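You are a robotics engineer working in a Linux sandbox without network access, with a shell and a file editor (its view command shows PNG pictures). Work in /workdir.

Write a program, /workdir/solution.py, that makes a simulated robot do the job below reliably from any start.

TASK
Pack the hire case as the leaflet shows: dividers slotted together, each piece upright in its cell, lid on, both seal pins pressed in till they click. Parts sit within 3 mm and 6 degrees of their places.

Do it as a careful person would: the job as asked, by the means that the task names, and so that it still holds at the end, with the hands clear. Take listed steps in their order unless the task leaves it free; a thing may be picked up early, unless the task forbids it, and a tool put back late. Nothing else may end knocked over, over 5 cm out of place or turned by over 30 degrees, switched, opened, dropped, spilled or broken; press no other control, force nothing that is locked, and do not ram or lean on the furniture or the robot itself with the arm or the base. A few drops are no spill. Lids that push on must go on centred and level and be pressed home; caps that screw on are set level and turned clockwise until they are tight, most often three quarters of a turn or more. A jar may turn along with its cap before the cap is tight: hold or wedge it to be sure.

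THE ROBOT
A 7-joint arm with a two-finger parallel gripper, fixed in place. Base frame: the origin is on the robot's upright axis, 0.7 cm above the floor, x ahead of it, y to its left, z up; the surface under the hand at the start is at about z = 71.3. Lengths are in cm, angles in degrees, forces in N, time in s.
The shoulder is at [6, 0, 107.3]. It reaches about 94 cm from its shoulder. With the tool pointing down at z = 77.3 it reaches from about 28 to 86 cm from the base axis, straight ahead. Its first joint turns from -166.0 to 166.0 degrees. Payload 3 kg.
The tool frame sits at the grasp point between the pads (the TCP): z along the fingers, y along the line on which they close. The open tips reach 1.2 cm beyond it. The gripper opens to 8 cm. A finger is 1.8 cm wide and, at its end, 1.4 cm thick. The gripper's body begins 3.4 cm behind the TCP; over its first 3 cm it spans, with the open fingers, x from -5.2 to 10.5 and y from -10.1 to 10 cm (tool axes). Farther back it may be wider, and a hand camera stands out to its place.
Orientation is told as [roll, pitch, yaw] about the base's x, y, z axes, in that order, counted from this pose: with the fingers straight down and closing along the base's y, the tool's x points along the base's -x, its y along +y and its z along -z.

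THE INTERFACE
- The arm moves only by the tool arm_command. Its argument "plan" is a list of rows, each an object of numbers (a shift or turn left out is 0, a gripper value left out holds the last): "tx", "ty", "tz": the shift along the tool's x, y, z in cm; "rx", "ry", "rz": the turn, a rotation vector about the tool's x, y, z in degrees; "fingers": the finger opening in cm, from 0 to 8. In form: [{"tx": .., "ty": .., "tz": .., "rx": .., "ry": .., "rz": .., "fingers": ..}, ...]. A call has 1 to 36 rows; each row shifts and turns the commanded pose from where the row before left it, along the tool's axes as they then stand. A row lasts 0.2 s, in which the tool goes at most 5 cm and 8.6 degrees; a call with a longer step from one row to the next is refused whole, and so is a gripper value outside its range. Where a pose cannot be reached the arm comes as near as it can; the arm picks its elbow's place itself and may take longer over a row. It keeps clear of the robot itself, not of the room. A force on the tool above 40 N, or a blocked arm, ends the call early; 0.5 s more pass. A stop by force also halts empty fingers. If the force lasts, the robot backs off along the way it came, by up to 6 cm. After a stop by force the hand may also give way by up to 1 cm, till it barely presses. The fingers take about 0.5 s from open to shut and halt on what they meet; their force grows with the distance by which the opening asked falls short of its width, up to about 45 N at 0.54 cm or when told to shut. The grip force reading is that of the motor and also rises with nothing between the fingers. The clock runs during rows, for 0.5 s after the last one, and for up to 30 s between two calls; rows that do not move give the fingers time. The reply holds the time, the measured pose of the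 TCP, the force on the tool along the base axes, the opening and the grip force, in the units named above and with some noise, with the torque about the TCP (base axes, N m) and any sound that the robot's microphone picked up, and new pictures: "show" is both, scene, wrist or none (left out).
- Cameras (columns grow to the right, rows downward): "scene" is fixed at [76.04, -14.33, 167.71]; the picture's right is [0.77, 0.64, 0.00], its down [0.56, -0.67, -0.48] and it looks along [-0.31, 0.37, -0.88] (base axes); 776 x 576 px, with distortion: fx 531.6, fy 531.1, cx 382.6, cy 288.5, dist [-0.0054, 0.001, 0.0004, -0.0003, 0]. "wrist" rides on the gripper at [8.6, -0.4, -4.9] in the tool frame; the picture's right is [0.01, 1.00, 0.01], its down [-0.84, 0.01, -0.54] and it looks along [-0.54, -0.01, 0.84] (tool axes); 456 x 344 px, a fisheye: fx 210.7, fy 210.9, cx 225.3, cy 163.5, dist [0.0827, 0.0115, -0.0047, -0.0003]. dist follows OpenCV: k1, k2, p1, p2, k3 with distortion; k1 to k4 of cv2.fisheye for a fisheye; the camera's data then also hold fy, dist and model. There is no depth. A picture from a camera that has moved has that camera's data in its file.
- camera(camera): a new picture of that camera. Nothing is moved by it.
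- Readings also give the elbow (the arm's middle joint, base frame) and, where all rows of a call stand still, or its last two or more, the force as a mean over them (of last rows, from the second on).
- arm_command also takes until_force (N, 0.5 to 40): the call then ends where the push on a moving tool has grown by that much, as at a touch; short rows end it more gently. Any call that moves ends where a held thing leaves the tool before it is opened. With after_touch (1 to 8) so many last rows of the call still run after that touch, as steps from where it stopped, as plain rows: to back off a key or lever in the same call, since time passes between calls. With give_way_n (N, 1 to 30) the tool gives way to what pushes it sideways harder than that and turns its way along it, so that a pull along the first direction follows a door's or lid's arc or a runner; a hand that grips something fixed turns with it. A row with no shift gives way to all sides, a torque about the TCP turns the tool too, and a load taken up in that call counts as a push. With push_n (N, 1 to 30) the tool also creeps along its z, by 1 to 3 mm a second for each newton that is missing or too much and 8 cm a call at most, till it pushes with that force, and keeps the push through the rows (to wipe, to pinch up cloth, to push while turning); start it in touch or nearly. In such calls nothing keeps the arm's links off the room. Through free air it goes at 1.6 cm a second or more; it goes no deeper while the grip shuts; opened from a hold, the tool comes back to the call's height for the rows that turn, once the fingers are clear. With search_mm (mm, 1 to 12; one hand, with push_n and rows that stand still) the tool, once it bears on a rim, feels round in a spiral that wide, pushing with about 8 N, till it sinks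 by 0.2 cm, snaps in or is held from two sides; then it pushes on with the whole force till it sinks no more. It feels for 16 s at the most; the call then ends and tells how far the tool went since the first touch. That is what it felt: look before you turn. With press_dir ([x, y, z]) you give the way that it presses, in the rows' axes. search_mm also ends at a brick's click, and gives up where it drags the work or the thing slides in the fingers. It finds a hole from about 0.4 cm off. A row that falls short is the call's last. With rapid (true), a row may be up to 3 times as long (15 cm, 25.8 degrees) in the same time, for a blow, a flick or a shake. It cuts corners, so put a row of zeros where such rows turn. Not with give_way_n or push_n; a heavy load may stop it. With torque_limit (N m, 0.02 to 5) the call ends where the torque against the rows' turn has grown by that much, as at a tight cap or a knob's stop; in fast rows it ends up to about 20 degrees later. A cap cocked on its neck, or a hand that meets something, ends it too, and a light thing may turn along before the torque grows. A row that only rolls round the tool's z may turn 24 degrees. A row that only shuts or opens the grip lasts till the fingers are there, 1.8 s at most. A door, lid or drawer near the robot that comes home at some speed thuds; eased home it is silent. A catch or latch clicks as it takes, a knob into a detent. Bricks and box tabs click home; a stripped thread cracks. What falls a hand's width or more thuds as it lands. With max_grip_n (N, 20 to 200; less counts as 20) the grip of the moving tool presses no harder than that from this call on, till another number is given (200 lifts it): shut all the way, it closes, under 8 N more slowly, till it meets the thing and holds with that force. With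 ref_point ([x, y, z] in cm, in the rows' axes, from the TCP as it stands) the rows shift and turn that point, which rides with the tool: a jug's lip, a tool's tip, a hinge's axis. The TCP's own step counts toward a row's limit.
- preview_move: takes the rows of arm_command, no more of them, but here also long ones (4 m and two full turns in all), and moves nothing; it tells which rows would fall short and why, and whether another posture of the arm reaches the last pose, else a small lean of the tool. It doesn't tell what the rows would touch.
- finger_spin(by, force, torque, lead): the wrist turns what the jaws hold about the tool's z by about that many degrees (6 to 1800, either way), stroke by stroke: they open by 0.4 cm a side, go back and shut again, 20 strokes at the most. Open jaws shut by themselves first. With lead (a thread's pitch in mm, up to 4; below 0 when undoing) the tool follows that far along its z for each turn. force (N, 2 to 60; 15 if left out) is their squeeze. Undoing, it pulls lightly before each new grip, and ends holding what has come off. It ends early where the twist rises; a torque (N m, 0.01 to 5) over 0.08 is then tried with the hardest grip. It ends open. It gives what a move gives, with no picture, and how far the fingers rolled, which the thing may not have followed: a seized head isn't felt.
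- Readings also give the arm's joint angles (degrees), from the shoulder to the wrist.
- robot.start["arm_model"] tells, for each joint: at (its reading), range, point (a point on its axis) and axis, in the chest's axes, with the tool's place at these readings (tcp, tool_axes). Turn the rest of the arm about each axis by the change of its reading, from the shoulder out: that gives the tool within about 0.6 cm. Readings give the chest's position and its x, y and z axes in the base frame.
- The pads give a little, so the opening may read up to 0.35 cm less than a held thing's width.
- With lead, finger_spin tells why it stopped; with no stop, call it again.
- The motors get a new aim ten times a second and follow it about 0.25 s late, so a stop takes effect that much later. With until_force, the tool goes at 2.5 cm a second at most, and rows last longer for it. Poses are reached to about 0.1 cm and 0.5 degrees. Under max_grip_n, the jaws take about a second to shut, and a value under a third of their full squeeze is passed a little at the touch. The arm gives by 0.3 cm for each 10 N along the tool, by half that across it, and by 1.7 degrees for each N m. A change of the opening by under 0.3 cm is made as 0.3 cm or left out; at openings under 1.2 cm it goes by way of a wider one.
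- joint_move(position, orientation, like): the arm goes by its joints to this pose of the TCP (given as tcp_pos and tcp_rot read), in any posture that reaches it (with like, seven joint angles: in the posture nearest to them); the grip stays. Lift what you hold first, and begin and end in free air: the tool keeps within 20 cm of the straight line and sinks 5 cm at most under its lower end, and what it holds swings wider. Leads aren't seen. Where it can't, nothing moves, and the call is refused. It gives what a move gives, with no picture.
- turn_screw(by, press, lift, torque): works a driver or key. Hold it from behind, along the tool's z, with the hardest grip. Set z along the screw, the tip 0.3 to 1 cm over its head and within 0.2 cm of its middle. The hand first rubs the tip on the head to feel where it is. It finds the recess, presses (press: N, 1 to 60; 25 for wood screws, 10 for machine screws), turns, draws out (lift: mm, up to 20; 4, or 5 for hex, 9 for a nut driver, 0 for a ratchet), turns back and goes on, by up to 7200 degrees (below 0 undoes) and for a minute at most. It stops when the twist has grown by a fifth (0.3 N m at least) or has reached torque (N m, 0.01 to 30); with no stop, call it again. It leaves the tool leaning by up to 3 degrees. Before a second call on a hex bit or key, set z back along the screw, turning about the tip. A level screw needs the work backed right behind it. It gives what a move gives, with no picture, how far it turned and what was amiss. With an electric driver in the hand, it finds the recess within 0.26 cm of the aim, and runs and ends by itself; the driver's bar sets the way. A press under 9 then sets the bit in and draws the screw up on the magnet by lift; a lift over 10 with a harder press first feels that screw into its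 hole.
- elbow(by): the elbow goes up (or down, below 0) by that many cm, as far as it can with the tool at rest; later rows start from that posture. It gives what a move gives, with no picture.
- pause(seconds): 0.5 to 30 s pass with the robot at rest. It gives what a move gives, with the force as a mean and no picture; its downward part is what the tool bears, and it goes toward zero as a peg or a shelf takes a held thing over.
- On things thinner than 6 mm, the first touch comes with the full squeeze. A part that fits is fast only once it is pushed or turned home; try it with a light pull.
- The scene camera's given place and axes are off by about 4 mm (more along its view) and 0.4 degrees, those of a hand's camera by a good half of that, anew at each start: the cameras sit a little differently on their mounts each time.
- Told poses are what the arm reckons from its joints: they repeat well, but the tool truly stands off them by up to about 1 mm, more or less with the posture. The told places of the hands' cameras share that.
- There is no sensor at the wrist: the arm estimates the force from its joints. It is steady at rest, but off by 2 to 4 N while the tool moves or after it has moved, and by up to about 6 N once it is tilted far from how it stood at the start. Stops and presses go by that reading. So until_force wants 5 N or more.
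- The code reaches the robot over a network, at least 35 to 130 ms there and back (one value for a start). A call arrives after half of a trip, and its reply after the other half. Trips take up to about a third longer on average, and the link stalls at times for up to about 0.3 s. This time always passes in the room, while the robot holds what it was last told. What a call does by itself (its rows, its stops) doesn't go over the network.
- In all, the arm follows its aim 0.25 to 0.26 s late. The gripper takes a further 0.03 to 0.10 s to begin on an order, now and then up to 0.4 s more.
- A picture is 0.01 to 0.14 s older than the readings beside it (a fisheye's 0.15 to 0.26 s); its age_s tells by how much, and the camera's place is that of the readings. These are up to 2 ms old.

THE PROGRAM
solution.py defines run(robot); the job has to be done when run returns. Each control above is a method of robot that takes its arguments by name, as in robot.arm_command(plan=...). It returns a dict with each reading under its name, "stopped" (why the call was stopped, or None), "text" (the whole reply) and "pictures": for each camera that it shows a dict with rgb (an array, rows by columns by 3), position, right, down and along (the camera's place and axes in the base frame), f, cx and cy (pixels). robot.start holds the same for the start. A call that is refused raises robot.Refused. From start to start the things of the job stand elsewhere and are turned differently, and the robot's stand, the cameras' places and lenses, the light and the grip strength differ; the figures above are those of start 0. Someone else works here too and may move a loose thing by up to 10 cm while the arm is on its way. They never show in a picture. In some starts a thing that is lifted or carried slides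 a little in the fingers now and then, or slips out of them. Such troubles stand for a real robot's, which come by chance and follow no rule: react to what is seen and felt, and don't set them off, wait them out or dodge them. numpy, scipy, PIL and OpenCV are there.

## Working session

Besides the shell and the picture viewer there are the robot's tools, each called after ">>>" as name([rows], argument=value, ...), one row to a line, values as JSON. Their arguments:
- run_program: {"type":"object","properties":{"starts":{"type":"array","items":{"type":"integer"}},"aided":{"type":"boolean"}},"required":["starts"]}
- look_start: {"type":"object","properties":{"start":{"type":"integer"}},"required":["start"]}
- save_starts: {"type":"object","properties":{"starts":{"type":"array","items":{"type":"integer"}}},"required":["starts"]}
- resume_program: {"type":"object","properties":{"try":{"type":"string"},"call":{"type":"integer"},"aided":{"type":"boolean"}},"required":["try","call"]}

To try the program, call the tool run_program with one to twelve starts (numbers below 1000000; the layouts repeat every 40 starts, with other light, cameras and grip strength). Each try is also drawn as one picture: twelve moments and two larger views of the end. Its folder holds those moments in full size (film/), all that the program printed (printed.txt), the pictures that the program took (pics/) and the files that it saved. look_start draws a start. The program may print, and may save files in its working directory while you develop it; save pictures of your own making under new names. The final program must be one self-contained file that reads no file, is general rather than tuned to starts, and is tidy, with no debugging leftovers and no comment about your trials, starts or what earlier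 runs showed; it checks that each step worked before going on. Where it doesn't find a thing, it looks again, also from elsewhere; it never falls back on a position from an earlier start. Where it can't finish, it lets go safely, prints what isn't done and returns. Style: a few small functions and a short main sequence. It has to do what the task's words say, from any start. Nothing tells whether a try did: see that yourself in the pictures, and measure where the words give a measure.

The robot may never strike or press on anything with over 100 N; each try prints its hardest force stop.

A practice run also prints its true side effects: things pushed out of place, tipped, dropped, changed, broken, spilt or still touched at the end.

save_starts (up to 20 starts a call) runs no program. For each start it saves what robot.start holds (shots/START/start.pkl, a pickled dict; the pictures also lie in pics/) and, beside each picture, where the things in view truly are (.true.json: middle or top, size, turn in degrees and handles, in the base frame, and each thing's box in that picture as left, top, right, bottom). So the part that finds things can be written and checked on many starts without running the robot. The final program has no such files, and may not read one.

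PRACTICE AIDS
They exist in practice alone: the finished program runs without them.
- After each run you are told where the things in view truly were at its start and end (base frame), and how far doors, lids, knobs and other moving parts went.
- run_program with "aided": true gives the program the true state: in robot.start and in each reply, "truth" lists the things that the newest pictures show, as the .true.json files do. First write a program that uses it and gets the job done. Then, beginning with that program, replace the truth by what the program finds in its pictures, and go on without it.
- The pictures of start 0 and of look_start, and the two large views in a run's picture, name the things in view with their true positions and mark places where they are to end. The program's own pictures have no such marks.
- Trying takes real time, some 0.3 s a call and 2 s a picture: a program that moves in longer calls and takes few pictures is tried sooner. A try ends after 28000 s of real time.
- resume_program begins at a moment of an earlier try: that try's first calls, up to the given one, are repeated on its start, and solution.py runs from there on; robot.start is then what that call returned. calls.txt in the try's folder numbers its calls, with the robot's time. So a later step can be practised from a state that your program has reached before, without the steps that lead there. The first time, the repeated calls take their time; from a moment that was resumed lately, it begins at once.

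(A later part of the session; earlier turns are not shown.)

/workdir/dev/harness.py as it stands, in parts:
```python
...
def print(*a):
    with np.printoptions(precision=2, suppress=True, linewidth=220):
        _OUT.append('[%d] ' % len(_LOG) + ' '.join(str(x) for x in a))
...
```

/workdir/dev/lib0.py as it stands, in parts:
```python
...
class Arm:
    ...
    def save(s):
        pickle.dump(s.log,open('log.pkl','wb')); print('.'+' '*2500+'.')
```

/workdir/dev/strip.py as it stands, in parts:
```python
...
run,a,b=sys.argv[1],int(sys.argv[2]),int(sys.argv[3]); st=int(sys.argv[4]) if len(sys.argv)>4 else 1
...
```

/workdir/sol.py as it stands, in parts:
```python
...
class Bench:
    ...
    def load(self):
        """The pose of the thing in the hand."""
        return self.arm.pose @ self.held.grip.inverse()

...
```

```bash
cd /workdir
cat > /tmp/m82.py <<'E'
import numpy as np
D={
286:("41.1 39.6 37.0 35.0 39.0 37.3 34.4 41.3 43.7 33.2 37.1 30.7 32.6 34.7 45.4 39.9 40.7 43.9 45.9 31.3 41.4 35.3 36.7 39.3 32.0 43.4 50.1 35.7 42.0 26.4 28.0 38.8",138),
274:("54.0 48.5 50.1 43.8 52.0 46.2 47.4 50.0 56.7 42.4 45.9 43.4 53.6 52.7 58.3 48.9 50.7 39.4 59.2 40.4 45.2 51.8 54.3 44.2 49.8 48.0 48.9 56.5 63.0 45.0 41.3 47.3",141),
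258:("51.6 -4.1 57.5 -4.0 54.6 -4.0 54.4 1.8 54.7 -9.9 60.3 -1.1 48.6 -1.3 48.7 -7.2 60.5 -7.0 54.4 -1.2 54.7 -12.9 54.2 4.7 54.7 -7.1 48.8 -13.2 60.7 -12.6 60.2 4.9",91),
264:("50.6 10.4 56.7 11.1 53.6 10.7 54.4 4.7 53.0 16.9 60.2 8.4 59.3 14.4 47.9 7.0 47.2 13.0 54.0 7.7 52.5 20.0 54.6 1.5 53.3 13.8 58.7 20.6 48.6 0.9 46.4 19.3",96),
256:("48.9 31.7 53.2 35.5 51.1 33.5 47.3 37.9 54.8 29.2 44.7 31.9 48.5 27.4 57.4 35.2 53.6 39.5 53.0 31.3 45.4 40.2 49.2 35.8 56.8 26.9 61.2 30.8 41.0 36.3 52.4 23.1",131),
276:("57.5 46.3 53.5 42.0 51.3 48.2 59.9 40.1 55.5 44.2 53.7 37.6 61.9 46.5 57.4 50.5 49.4 41.8 57.8 42.1 53.5 46.2 49.0 50.2 62.1 38.1 58.1 33.8 66.2 42.4 53.0 54.6",137),
247:("52.6 33.7 48.1 29.7 50.4 31.7 46.4 36.2 54.4 27.2 56.9 33.4 43.9 29.8 52.9 37.8 47.9 25.3 44.3 38.4 56.4 24.9 52.4 29.4 48.4 34.0 39.8 34.4 51.9 20.9 48.9 42.5",132),
248:("48.3 54.2 44.7 49.6 46.5 51.9 42.0 55.5 51.1 48.4 45.2 45.6 52.4 54.7 47.8 58.3 40.7 49.2 48.8 50.2 39.6 57.3 44.2 53.7 53.3 46.6 56.9 51.1 43.2 61.9 36.1 52.6",142),
249:("54.2 43.5 58.1 47.9 51.8 49.6 60.6 41.8 56.2 45.7 49.9 43.1 57.8 52.1 62.3 48.2 54.4 39.3 62.9 39.9 49.5 51.6 58.4 43.8 53.9 47.6 53.4 56.0 66.7 44.3 58.9 35.3",138.5),
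251:("33.7 57.3 29.4 52.9 31.6 55.1 27.1 59.2 36.0 51.0 38.0 57.4 25.1 52.7 29.6 48.6 33.5 61.8 24.7 61.5 38.3 48.9 33.7 53.1 29.3 57.2 28.9 65.9 34.2 44.2 20.6 56.9",137),
253:("44.6 58.5 40.8 54.1 42.7 56.3 38.3 60.1 47.1 52.5 36.6 53.8 48.9 58.7 40.9 50.0 44.3 62.5 36.1 62.1 49.3 50.5 40.4 58.1 44.9 54.4 53.2 54.9 40.0 66.5 45.4 46.1",139),
254:("51.2 27.0 55.6 30.8 53.4 29.0 49.5 33.4 57.2 24.5 46.9 27.3 55.9 35.0 59.7 30.5 50.8 22.9 51.4 31.2 47.7 35.7 55.4 26.7 59.1 22.3 63.6 26.0 43.2 31.8 52.1 39.5",130),
}
for k,(s,yaw) in D.items():
    p=np.array(s.split(),float).reshape(-1,2); z=p[:,0]+1j*p[:,1]
    c=z[:2].mean(); l=(z-c)*np.exp(-1j*np.radians(yaw))
    n=np.round(l.real/3)*3+1j*np.round(l.imag/3)*3
    A=np.c_[np.ones(16),n]; w=np.linalg.lstsq(A,z,rcond=None)[0]; r=np.abs(z-A@w)
    ok=sorted((abs(a.real),abs(a.imag)) for a in n[5:9])==[(3,6)]*4 and all(a.imag==0 for a in n[9:13]) and all((abs(a.real),abs(a.imag))==(9,6) for a in n[13:]) and len(set(n[5:]))==11
    print(k,'cells ok',ok,'scale %.3f yaw %.1f'%(abs(w[1]),np.degrees(np.angle(w[1]))),'div max %.2f piece max %.2f'%(r[:5].max(),r[5:].max()))
E
python3 /tmp/m82.py
python3 - <<'E'
from PIL import Image, ImageDraw
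import glob
S=[286,274,258,264,256,276,247,248,249,251,253,254]
print(sorted(glob.glob('/workdir/runs/082_start286/film/*'))[-4:])
for part,name in ((S[:6],'a'),(S[6:],'b')):
    W=Image.new('RGB',(1600,1200))
    for i,s in enumerate(part):
        im=Image.open(f'/workdir/runs/082_start{s}/film.png').crop((0,600,1280,1000)).resize((800,250))
        f=sorted(glob.glob(f'/workdir/runs/082_start{s}/film/11_*'))
        W.paste(im,((i%2)*800,(i//2)*400))
    W.save(f'/tmp/{name}.png')
E
tail -5 runs/082_start286/calls.txt | cut -c1-300; for s in 286 274 258 264 256 276 247 248 249 251 253 254; do echo $s $(grep -ci "click\|snap" runs/082_start$s/calls.txt) $(grep -ci "thud" runs/082_start$s/calls.txt) $(grep -ci "left the tool" runs/082_start$s/calls.txt); done
```

```text
286 cells ok True scale 1.030 yaw 138.7 div max 0.07 piece max 0.18
274 cells ok True scale 1.007 yaw 140.6 div max 0.12 piece max 0.18
258 cells ok True scale 0.981 yaw 91.6 div max 0.12 piece max 0.17
264 cells ok True scale 1.027 yaw 96.6 div max 0.09 piece max 0.15
256 cells ok True scale 0.971 yaw 130.9 div max 0.11 piece max 0.14
276 cells ok True scale 0.992 yaw 137.2 div max 0.10 piece max 0.16
247 cells ok True scale 1.007 yaw 131.7 div max 0.06 piece max 0.14
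248 cells ok True scale 0.966 yaw 142.0 div max 0.06 piece max 0.11
249 cells ok True scale 0.988 yaw 138.7 div max 0.11 piece max 0.15
251 cells ok True scale 1.026 yaw 137.1 div max 0.13 piece max 0.15
253 cells ok True scale 0.976 yaw 138.7 div max 0.09 piece max 0.15
254 cells ok True scale 0.981 yaw 130.6 div max 0.07 piece max 0.11
['/workdir/runs/082_start286/film/08_903s.png', '/workdir/runs/082_start286/film/09_1114s.png', '/workdir/runs/082_start286/film/10_1303s.png', '/workdir/runs/082_start286/film/11_1542s.png']
576 1532.1 s arm_command
577 1537.3 s arm_command
578 1539.1 s arm_command
579 1540.2 s arm_command
580 1541.8 s arm_command
286 0 0 0
274 0 0 0
258 0 0 0
264 0 0 0
256 0 0 0
276 0 0 0
247 0 0 0
248 0 0 0
249 0 0 0
251 0 0 0
253 0 0 0
254 0 0 0
```

```bash
cd /workdir && python3 - <<'E'
from PIL import Image, ImageDraw
import glob, json, numpy as np, re
S=[286,274,258,264,256,276,247,248,249,251,253,254]
C={286:(39,37.3,74.4),274:(52,46.2,75.2),258:(54.6,-4,74.5),264:(53.6,10.7,74.8),256:(51.1,33.5,75.2),276:(55.5,44.2,74.9),247:(50.4,31.7,74.1),248:(46.5,51.9,75.5),249:(56.2,45.7,74.1),251:(31.6,55.1,75.8),253:(42.7,56.3,73.9),254:(53.4,29,74)}
W=Image.new('RGB',(1600,1200))
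for i,s in enumerate(S):
    f=sorted(glob.glob(f'runs/082_start{s}/film/11_*'))[0]
    im=Image.open(f).convert('RGB')
    j=json.load(open(sorted(glob.glob(f'runs/082_start{s}/pics/*scene*.json'))[0]))
    if i==0: print(im.size, j.keys())
    d=np.array(C[s])-j['position']; u=j['cx']+j['f']*(d@j['right'])/(d@j['along']); v=j['cy']+j['f']*(d@j['down'])/(d@j['along'])
    k=im.size[0]/776
    c=im.crop((int(k*(u-90)),int(k*(v-90)),int(k*(u+90)),int(k*(v+90)))).resize((400,400),Image.LANCZOS)
    ImageDraw.Draw(c).text((5,5),str(s),fill='yellow')
    W.paste(c,((i%4)*400,(i//4)*400))
W.save('/tmp/a.png')
E
```

```text
(640, 400) dict_keys(['position', 'right', 'down', 'along', 'f', 'cx', 'cy', 'fy', 'dist', 'model', 'age_s'])
```

View /tmp/a.png

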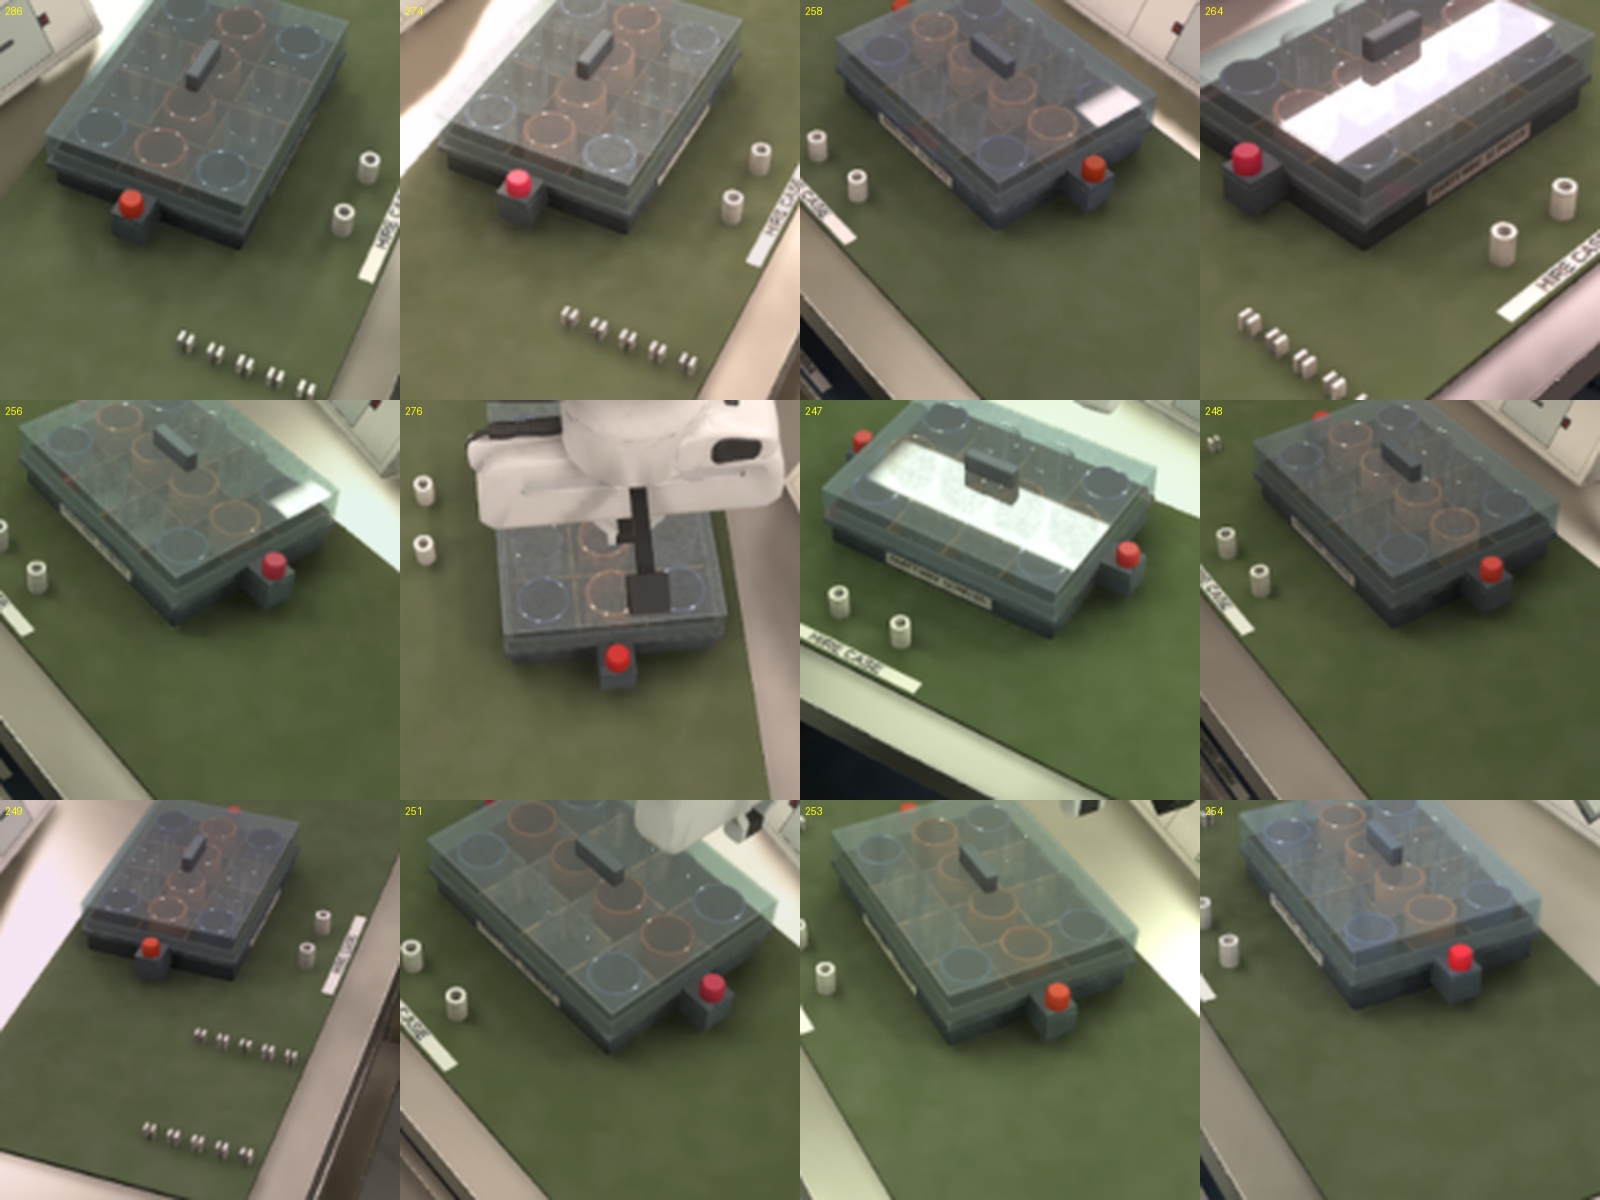

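```bash
cd /workdir && python3 - <<'E'
from PIL import Image, ImageDraw
import glob
S=[286,274,258,264,256,276,247,248,249,251,253,254]
W=Image.new('RGB',(1600,1200)); V=Image.new('RGB',(1920,1200))
for i,s in enumerate(S):
    im=Image.open(sorted(glob.glob(f'runs/082_start{s}/film/11_*'))[0]).convert('RGB')
    c=im.crop((220,70,420,270)).resize((400,400),Image.LANCZOS)
    ImageDraw.Draw(c).text((5,5),str(s),fill='yellow'); W.paste(c,((i%4)*400,(i//4)*400))
    c=Image.open(f'runs/082_start{s}/film.png').convert('RGB').crop((720,600,1200,1000))
    ImageDraw.Draw(c).text((5,5),str(s),fill='white'); V.paste(c,((i%4)*480,(i//4)*400))
W.save('/tmp/a.png'); V.save('/tmp/b.png')
E
```

```text
(no output)
```

View /tmp/a.png

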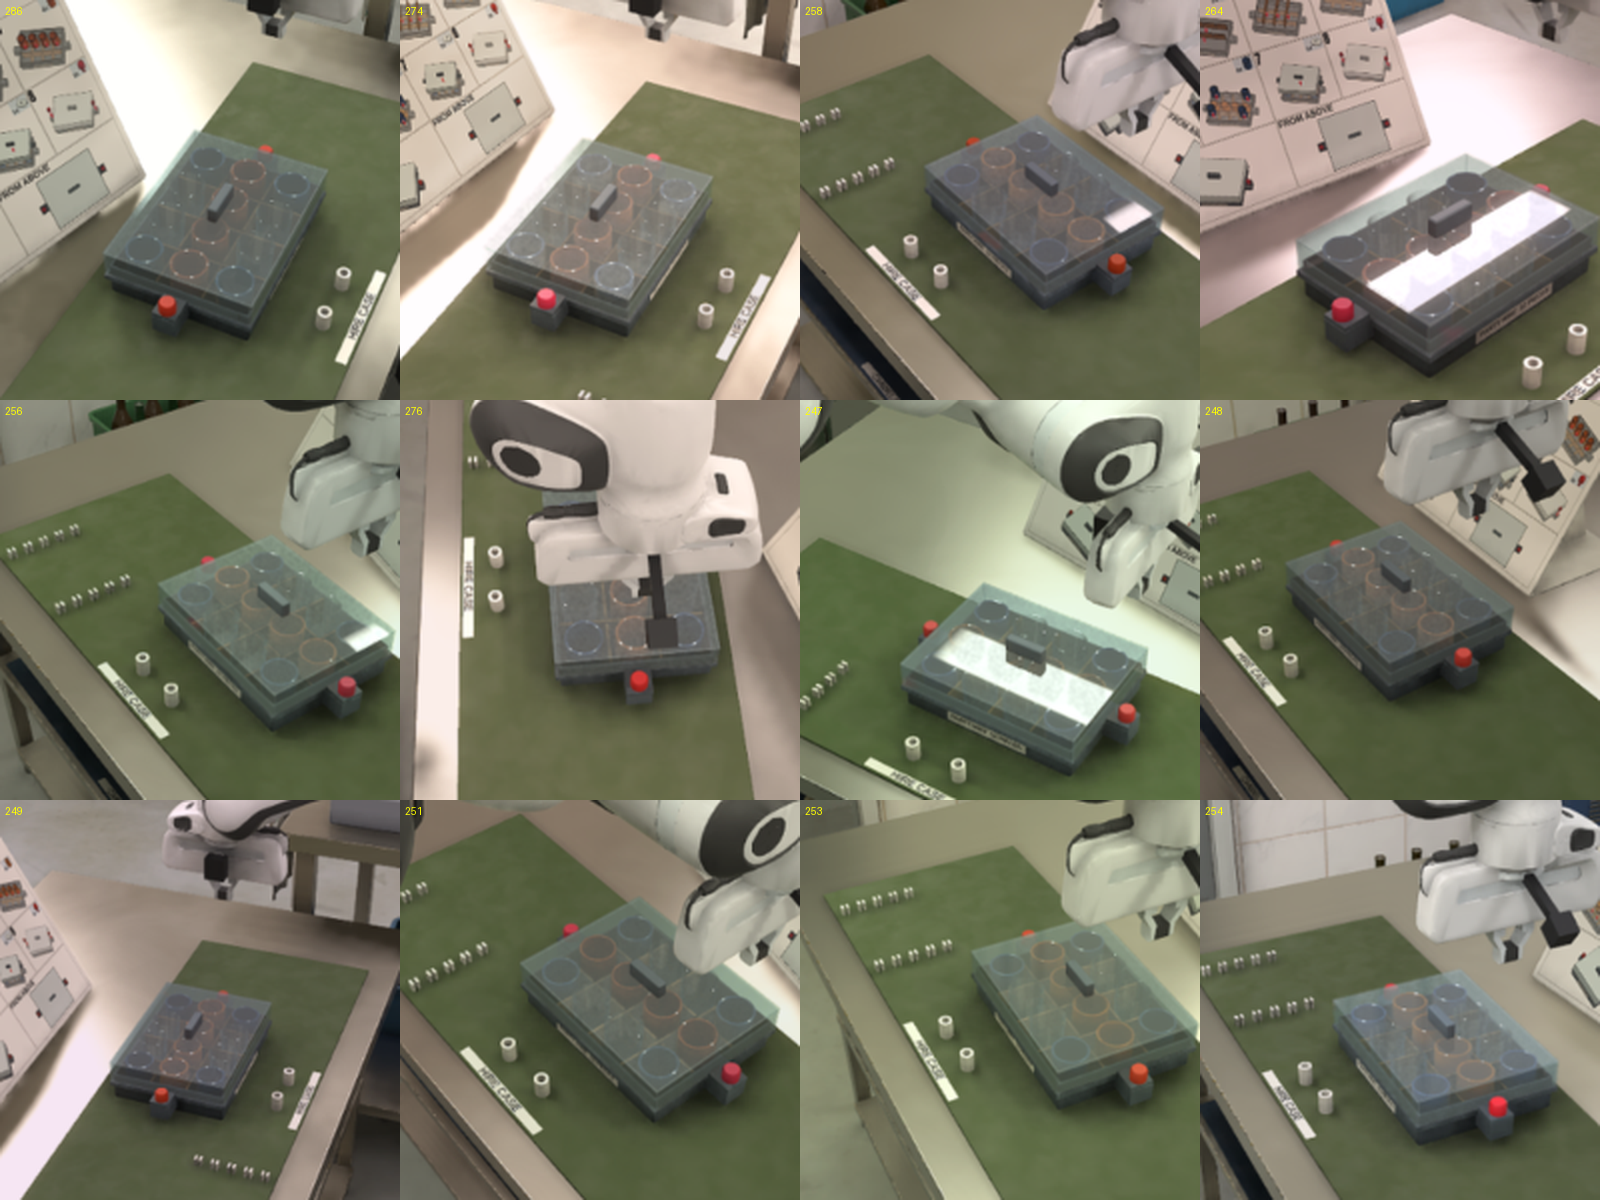

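View /tmp/b.png

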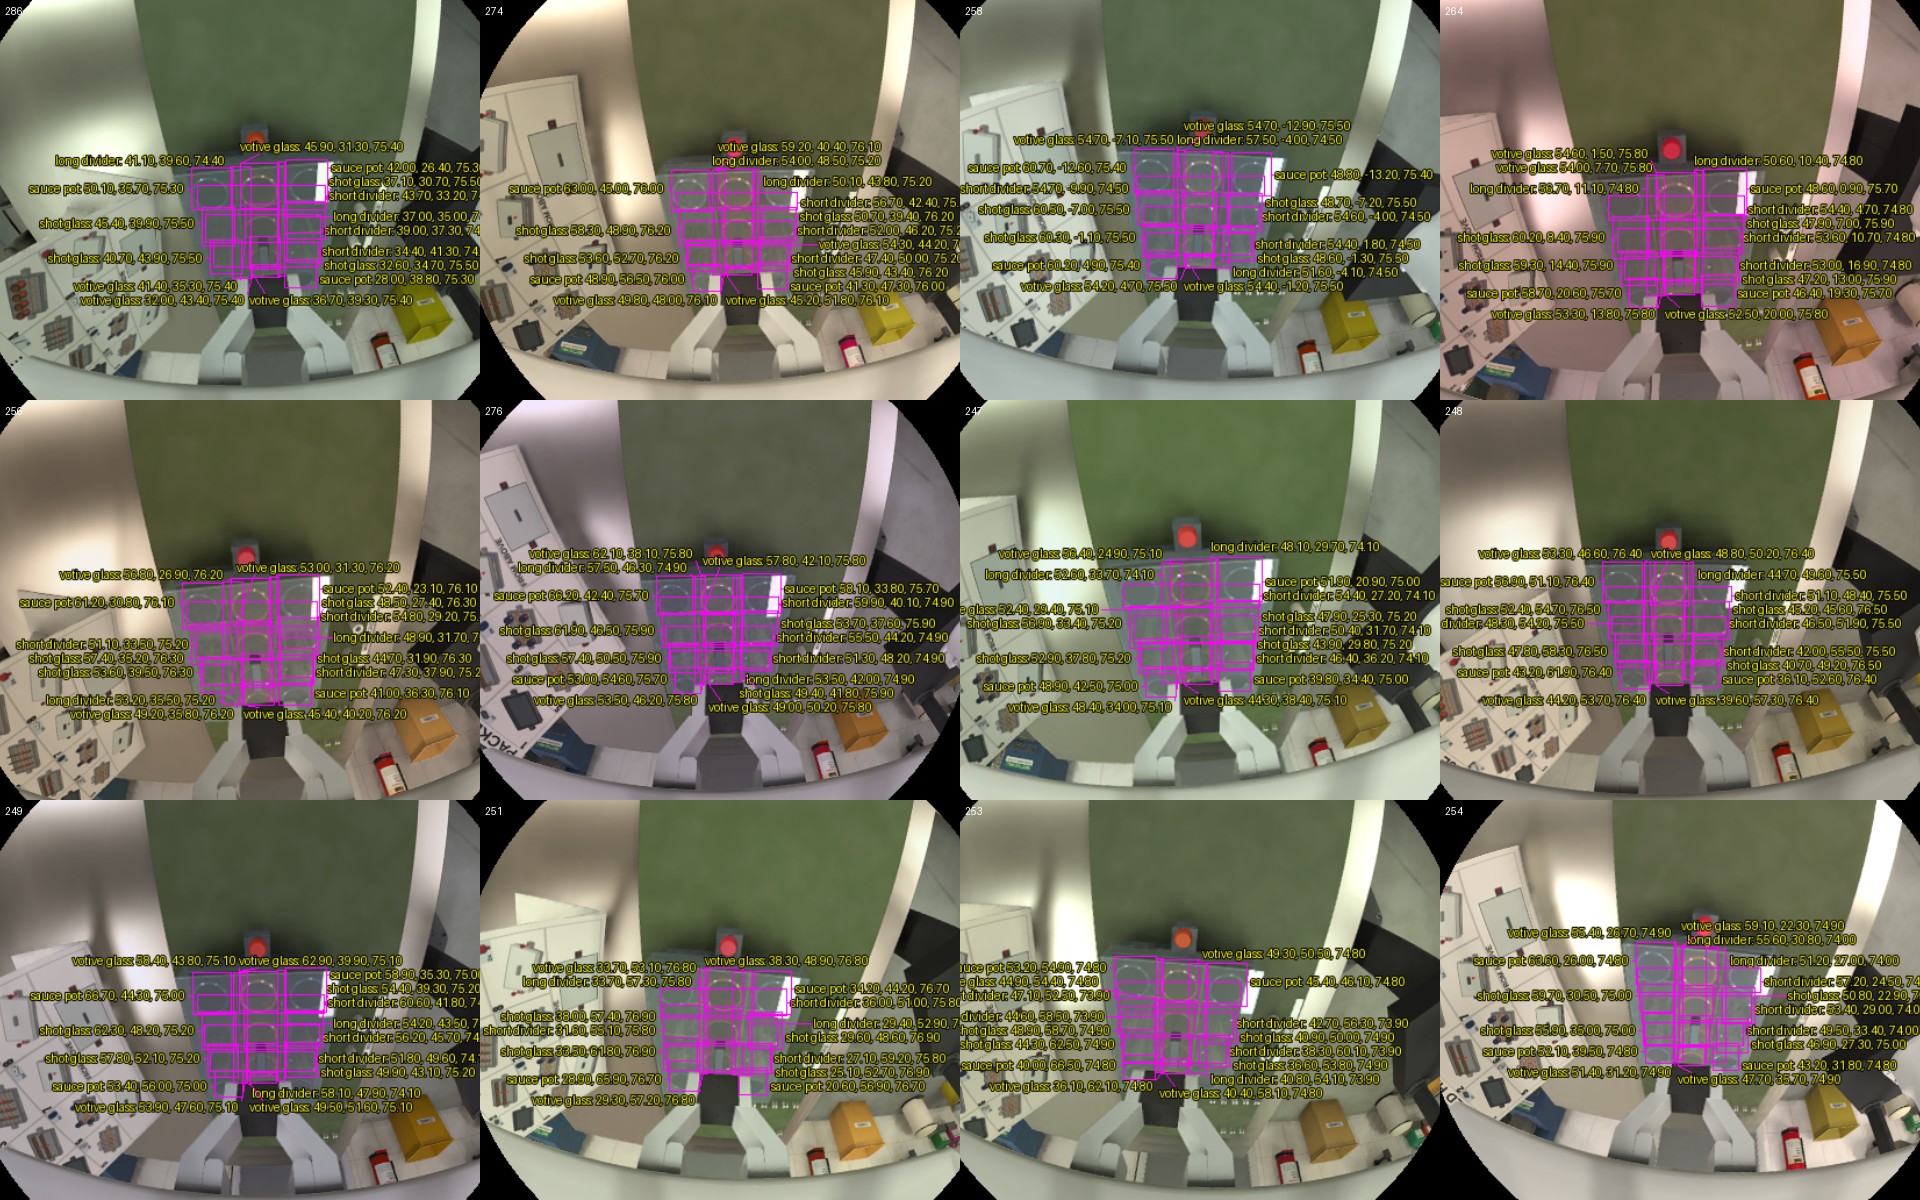

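```bash
cd /workdir; cat dev/strip.py; python3 - <<'E'
from PIL import Image, ImageDraw
import glob,os
fs=sorted(glob.glob('runs/082_start276/pics/*wrist*.png'))[-12:]
W=Image.new('RGB',(456*4,344*3))
for i,f in enumerate(fs):
    c=Image.open(f).convert('RGB'); ImageDraw.Draw(c).text((5,5),os.path.basename(f),fill='yellow'); W.paste(c,((i%4)*456,(i//4)*344))
W.save('/tmp/a.png')
for s in [286,274,258,264,256,276,247,248,249,251,253,254]:
    print(s,len(glob.glob(f'runs/082_start{s}/pics/*wrist*.png')))
W=Image.new('RGB',(2560,1200))
for i,s in enumerate([251,258,274,249]):
    W.paste(Image.open(f'runs/082_start{s}/film.png').crop((0,0,1280,600)),((i%2)*1280,(i//2)*600))
W.save('/tmp/b.png')
E
```

```text
# usage: strip.py RUN from to [step] : tiles wrist pictures by call number
import cv2,glob,sys,json,numpy as np
run,a,b=sys.argv[1],int(sys.argv[2]),int(sys.argv[3]); st=int(sys.argv[4]) if len(sys.argv)>4 else 1
fs=sorted(glob.glob(f'/workdir/runs/{run}/pics/*_wrist.png'),key=lambda f:int(f.split('/')[-1].split('_')[0]))
fs=[f for f in fs if a<=int(f.split('/')[-1].split('_')[0])<=b][::st][:30]
ims=[]
cols=6 if len(fs)>20 else 5 if len(fs)>12 else 4
w=1500//cols
for f in fs:
    im=cv2.resize(cv2.imread(f),(w,w*3//4),interpolation=cv2.INTER_AREA); cv2.putText(im,f.split('/')[-1][:3],(5,18),0,.6,(0,255,255),2); ims.append(im)
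while len(ims)%cols: ims.append(ims[0]*0)
cv2.imwrite('/tmp/a.png',np.vstack([np.hstack(ims[i:i+cols]) for i in range(0,len(ims),cols)]))
286 192
274 190
258 195
264 211
256 163
276 175
247 184
248 161
249 190
251 251
253 157
254 174
```

View /tmp/a.png

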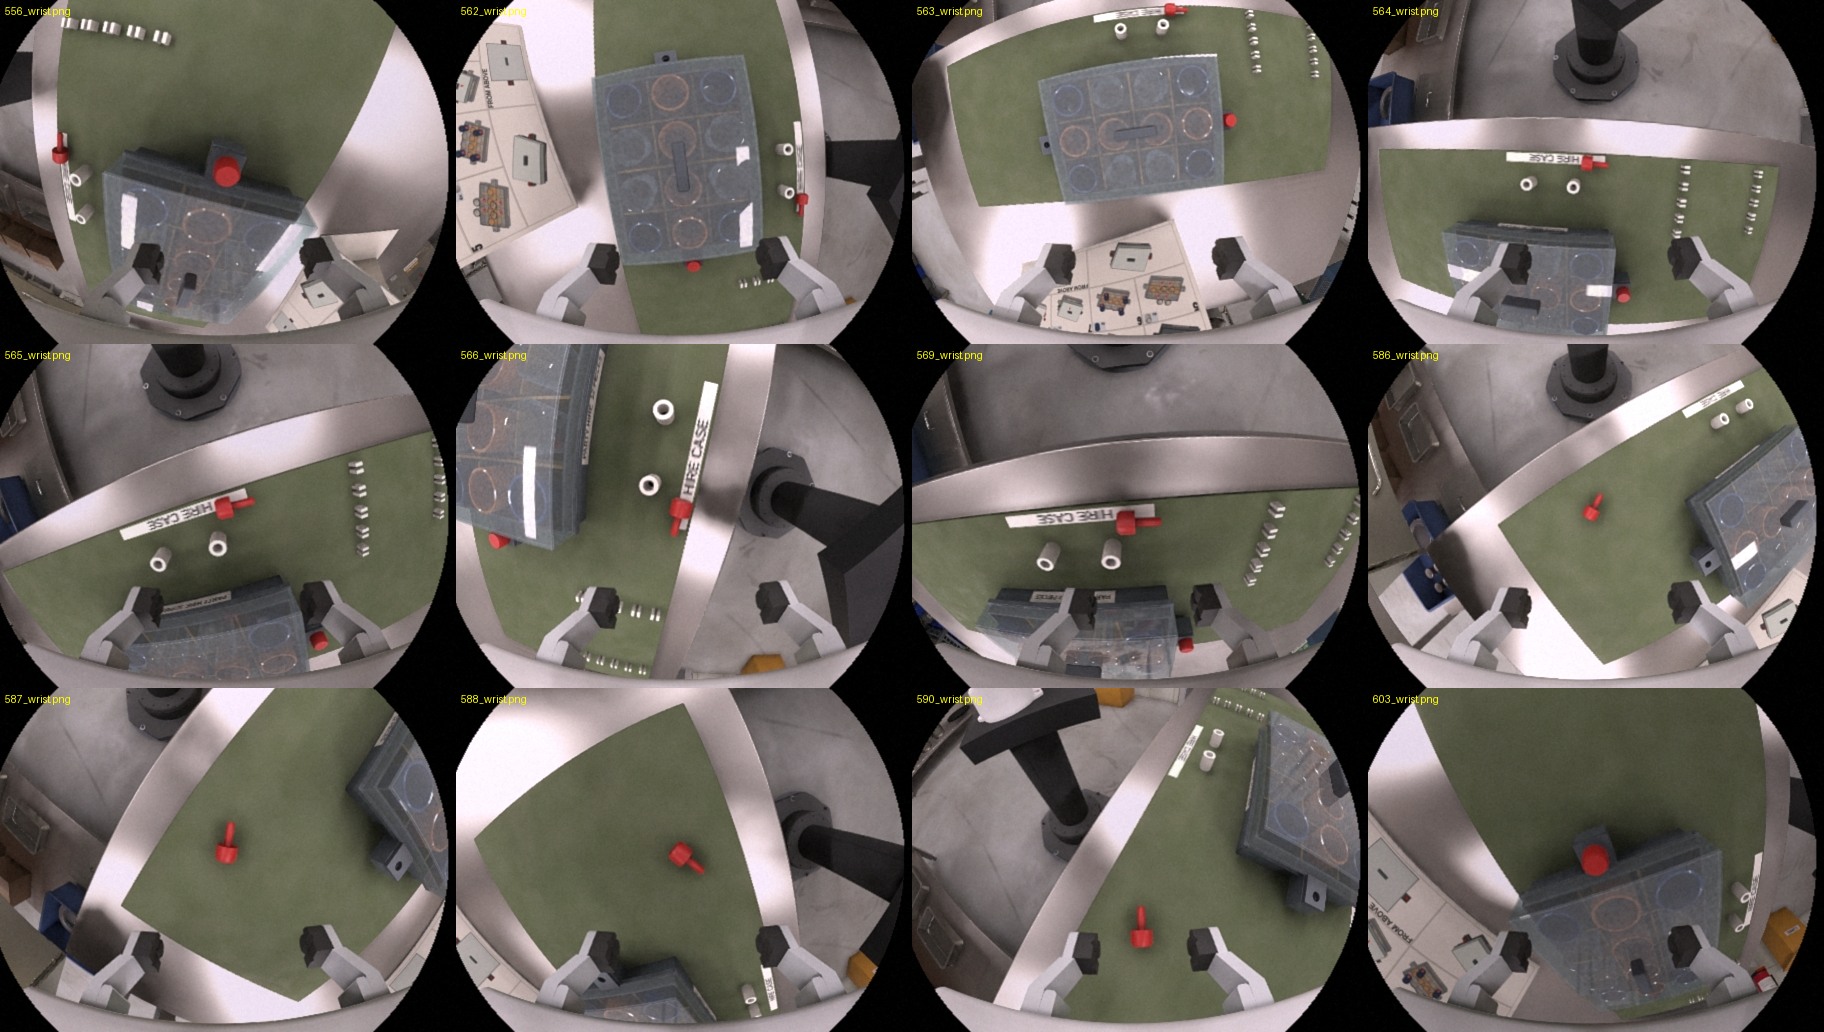

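View /tmp/b.png

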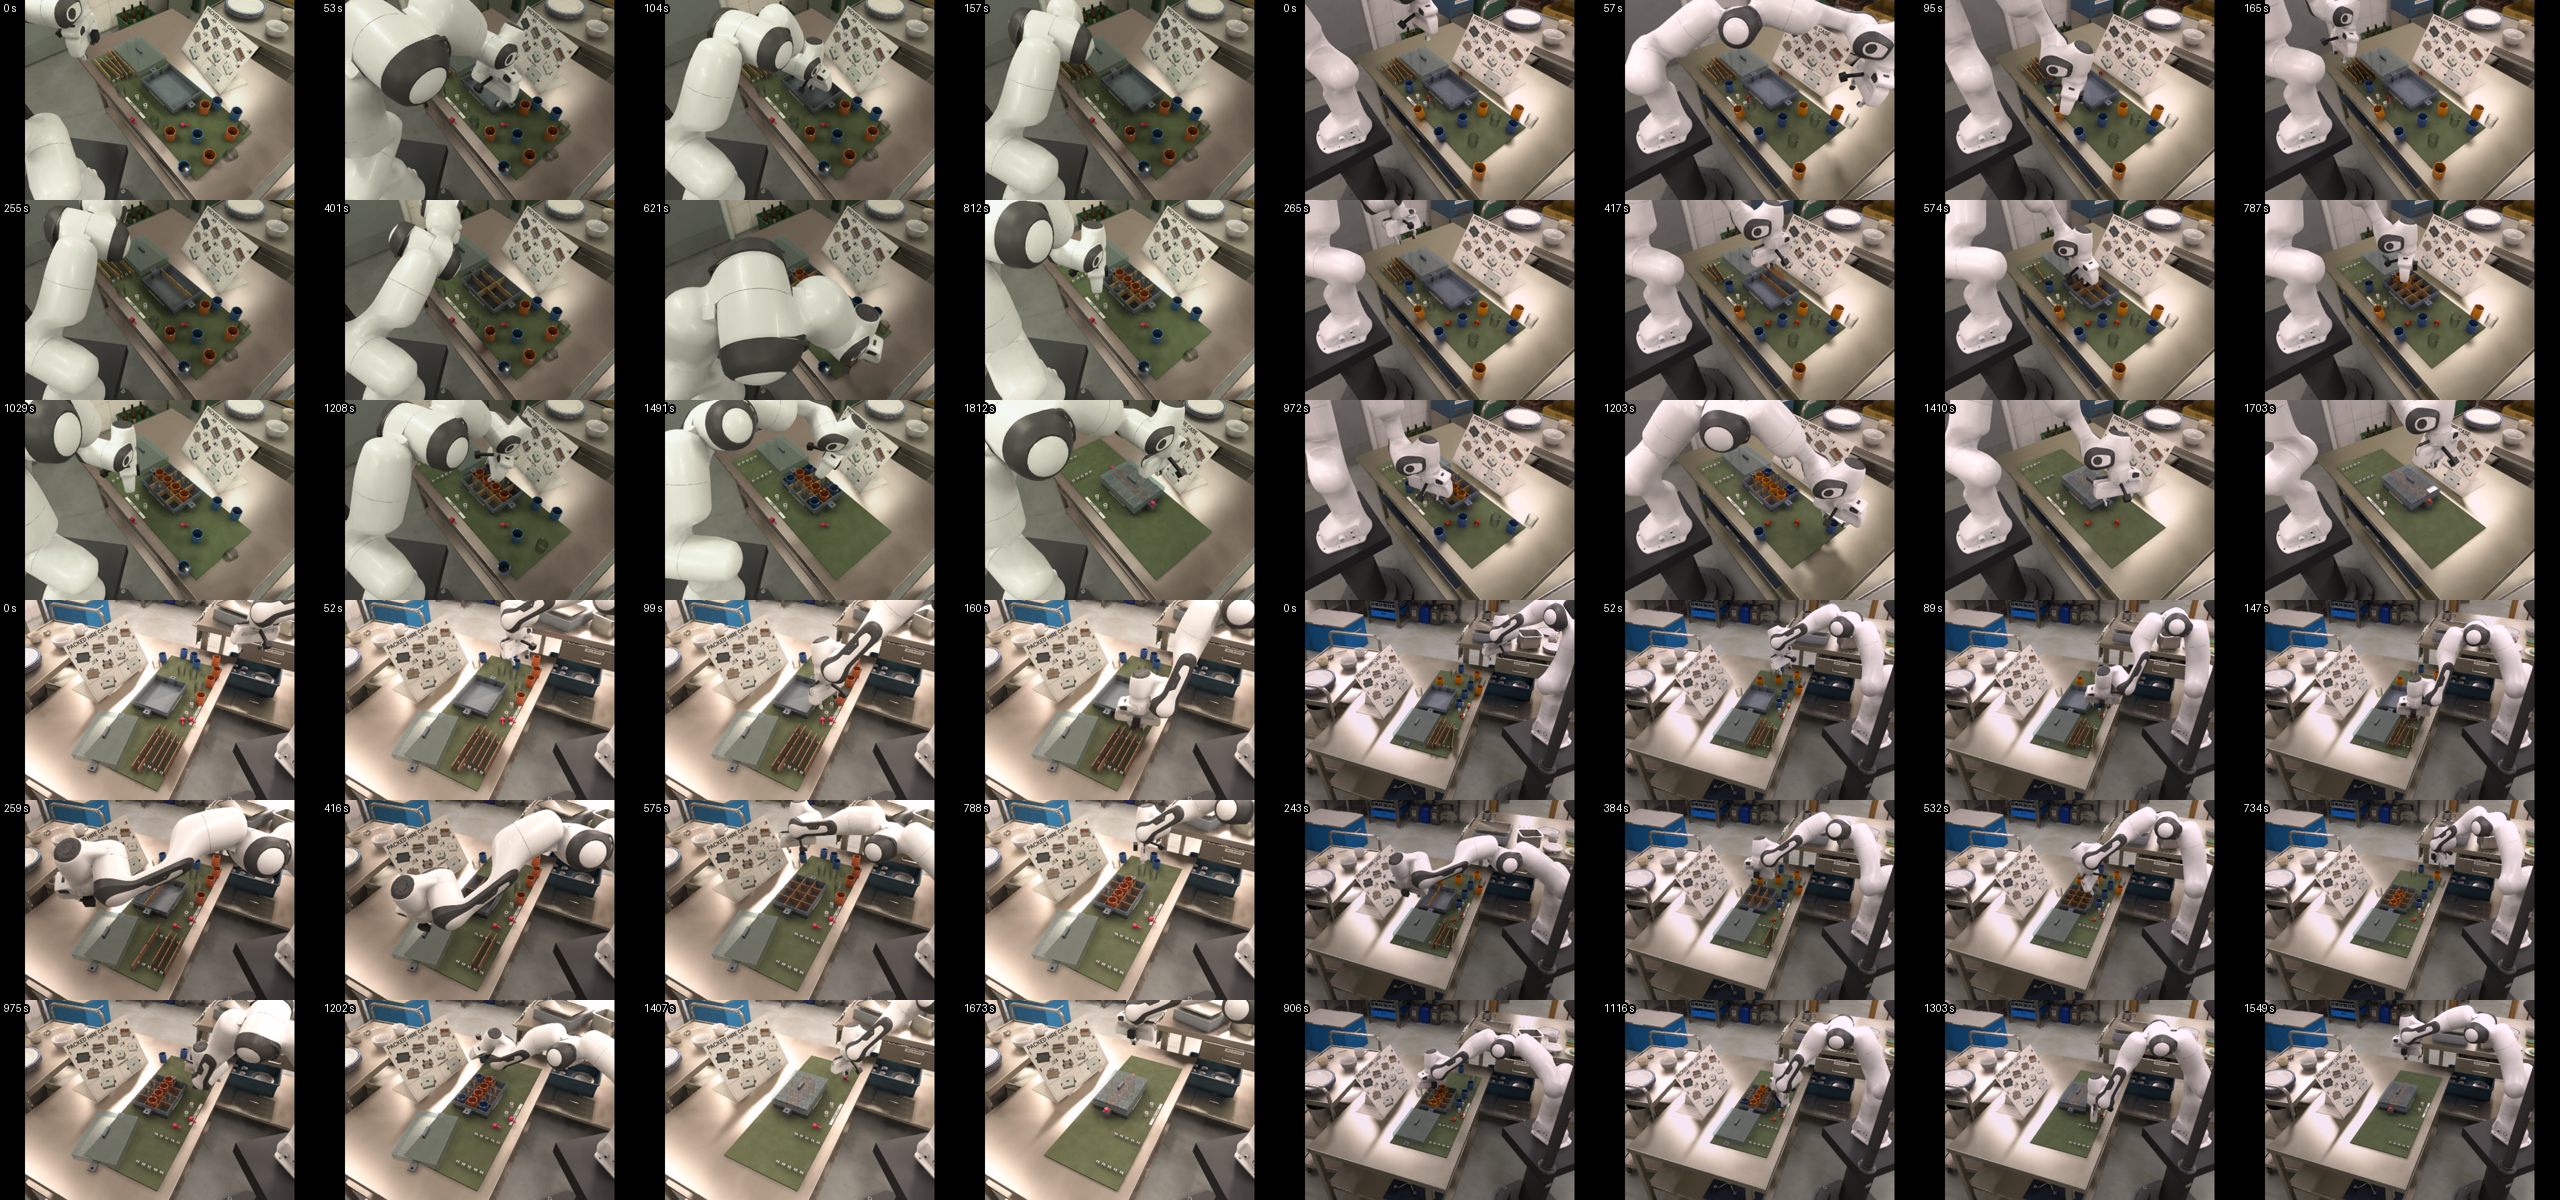

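```bash
cd /workdir && awk '$2>790 && $2<1230' runs/082_start251/calls.txt | sed -n '1p;$p'; python3 dev/strip.py 082_start251 345 500 3
```

```text
310 795.3 s arm_command
407 1228.1 s arm_command
```

View /tmp/a.png

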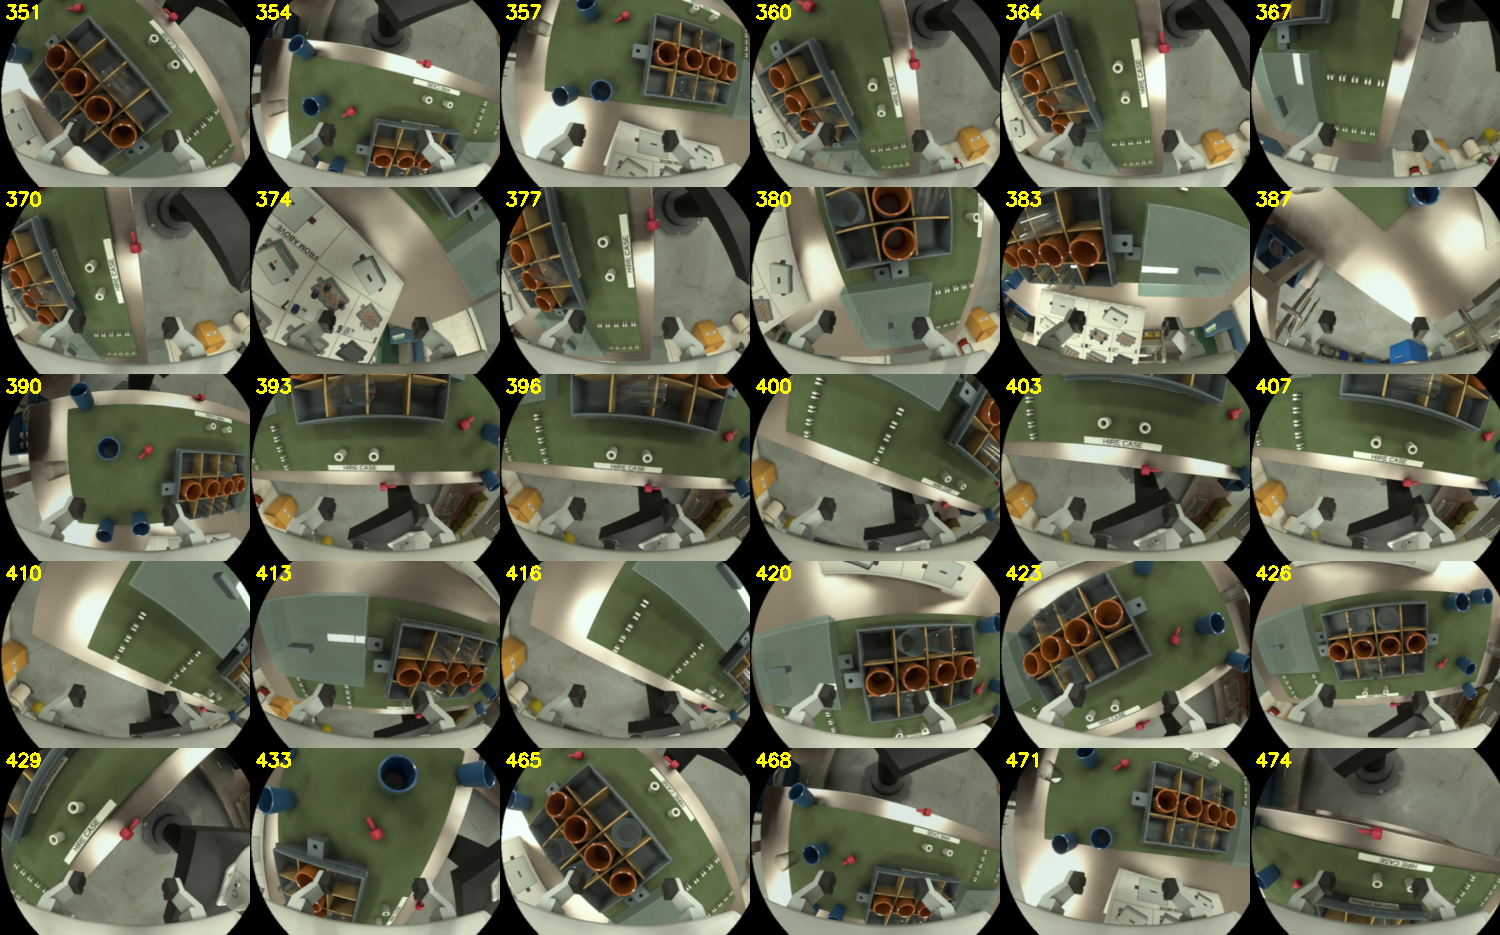

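```bash
cd /workdir && python3 - <<'E'
from PIL import Image, ImageDraw
import glob,os
fs=sorted(glob.glob('runs/082_start251/pics/*wrist*.png'))
n=lambda f:int(os.path.basename(f)[:3])
a=[f for f in fs if n(f)<=352][-5:]+[f for f in fs if n(f) in (422,423,424)]+[f for f in fs if 433<n(f)<=466][:4]
W=Image.new('RGB',(456*4,344*3))
for i,f in enumerate(a[:12]):
    c=Image.open(f).convert('RGB'); ImageDraw.Draw(c).text((5,5),os.path.basename(f),fill='yellow'); W.paste(c,((i%4)*456,(i//4)*344))
W.save('/tmp/a.png')
E
```

```text
(no output)
```

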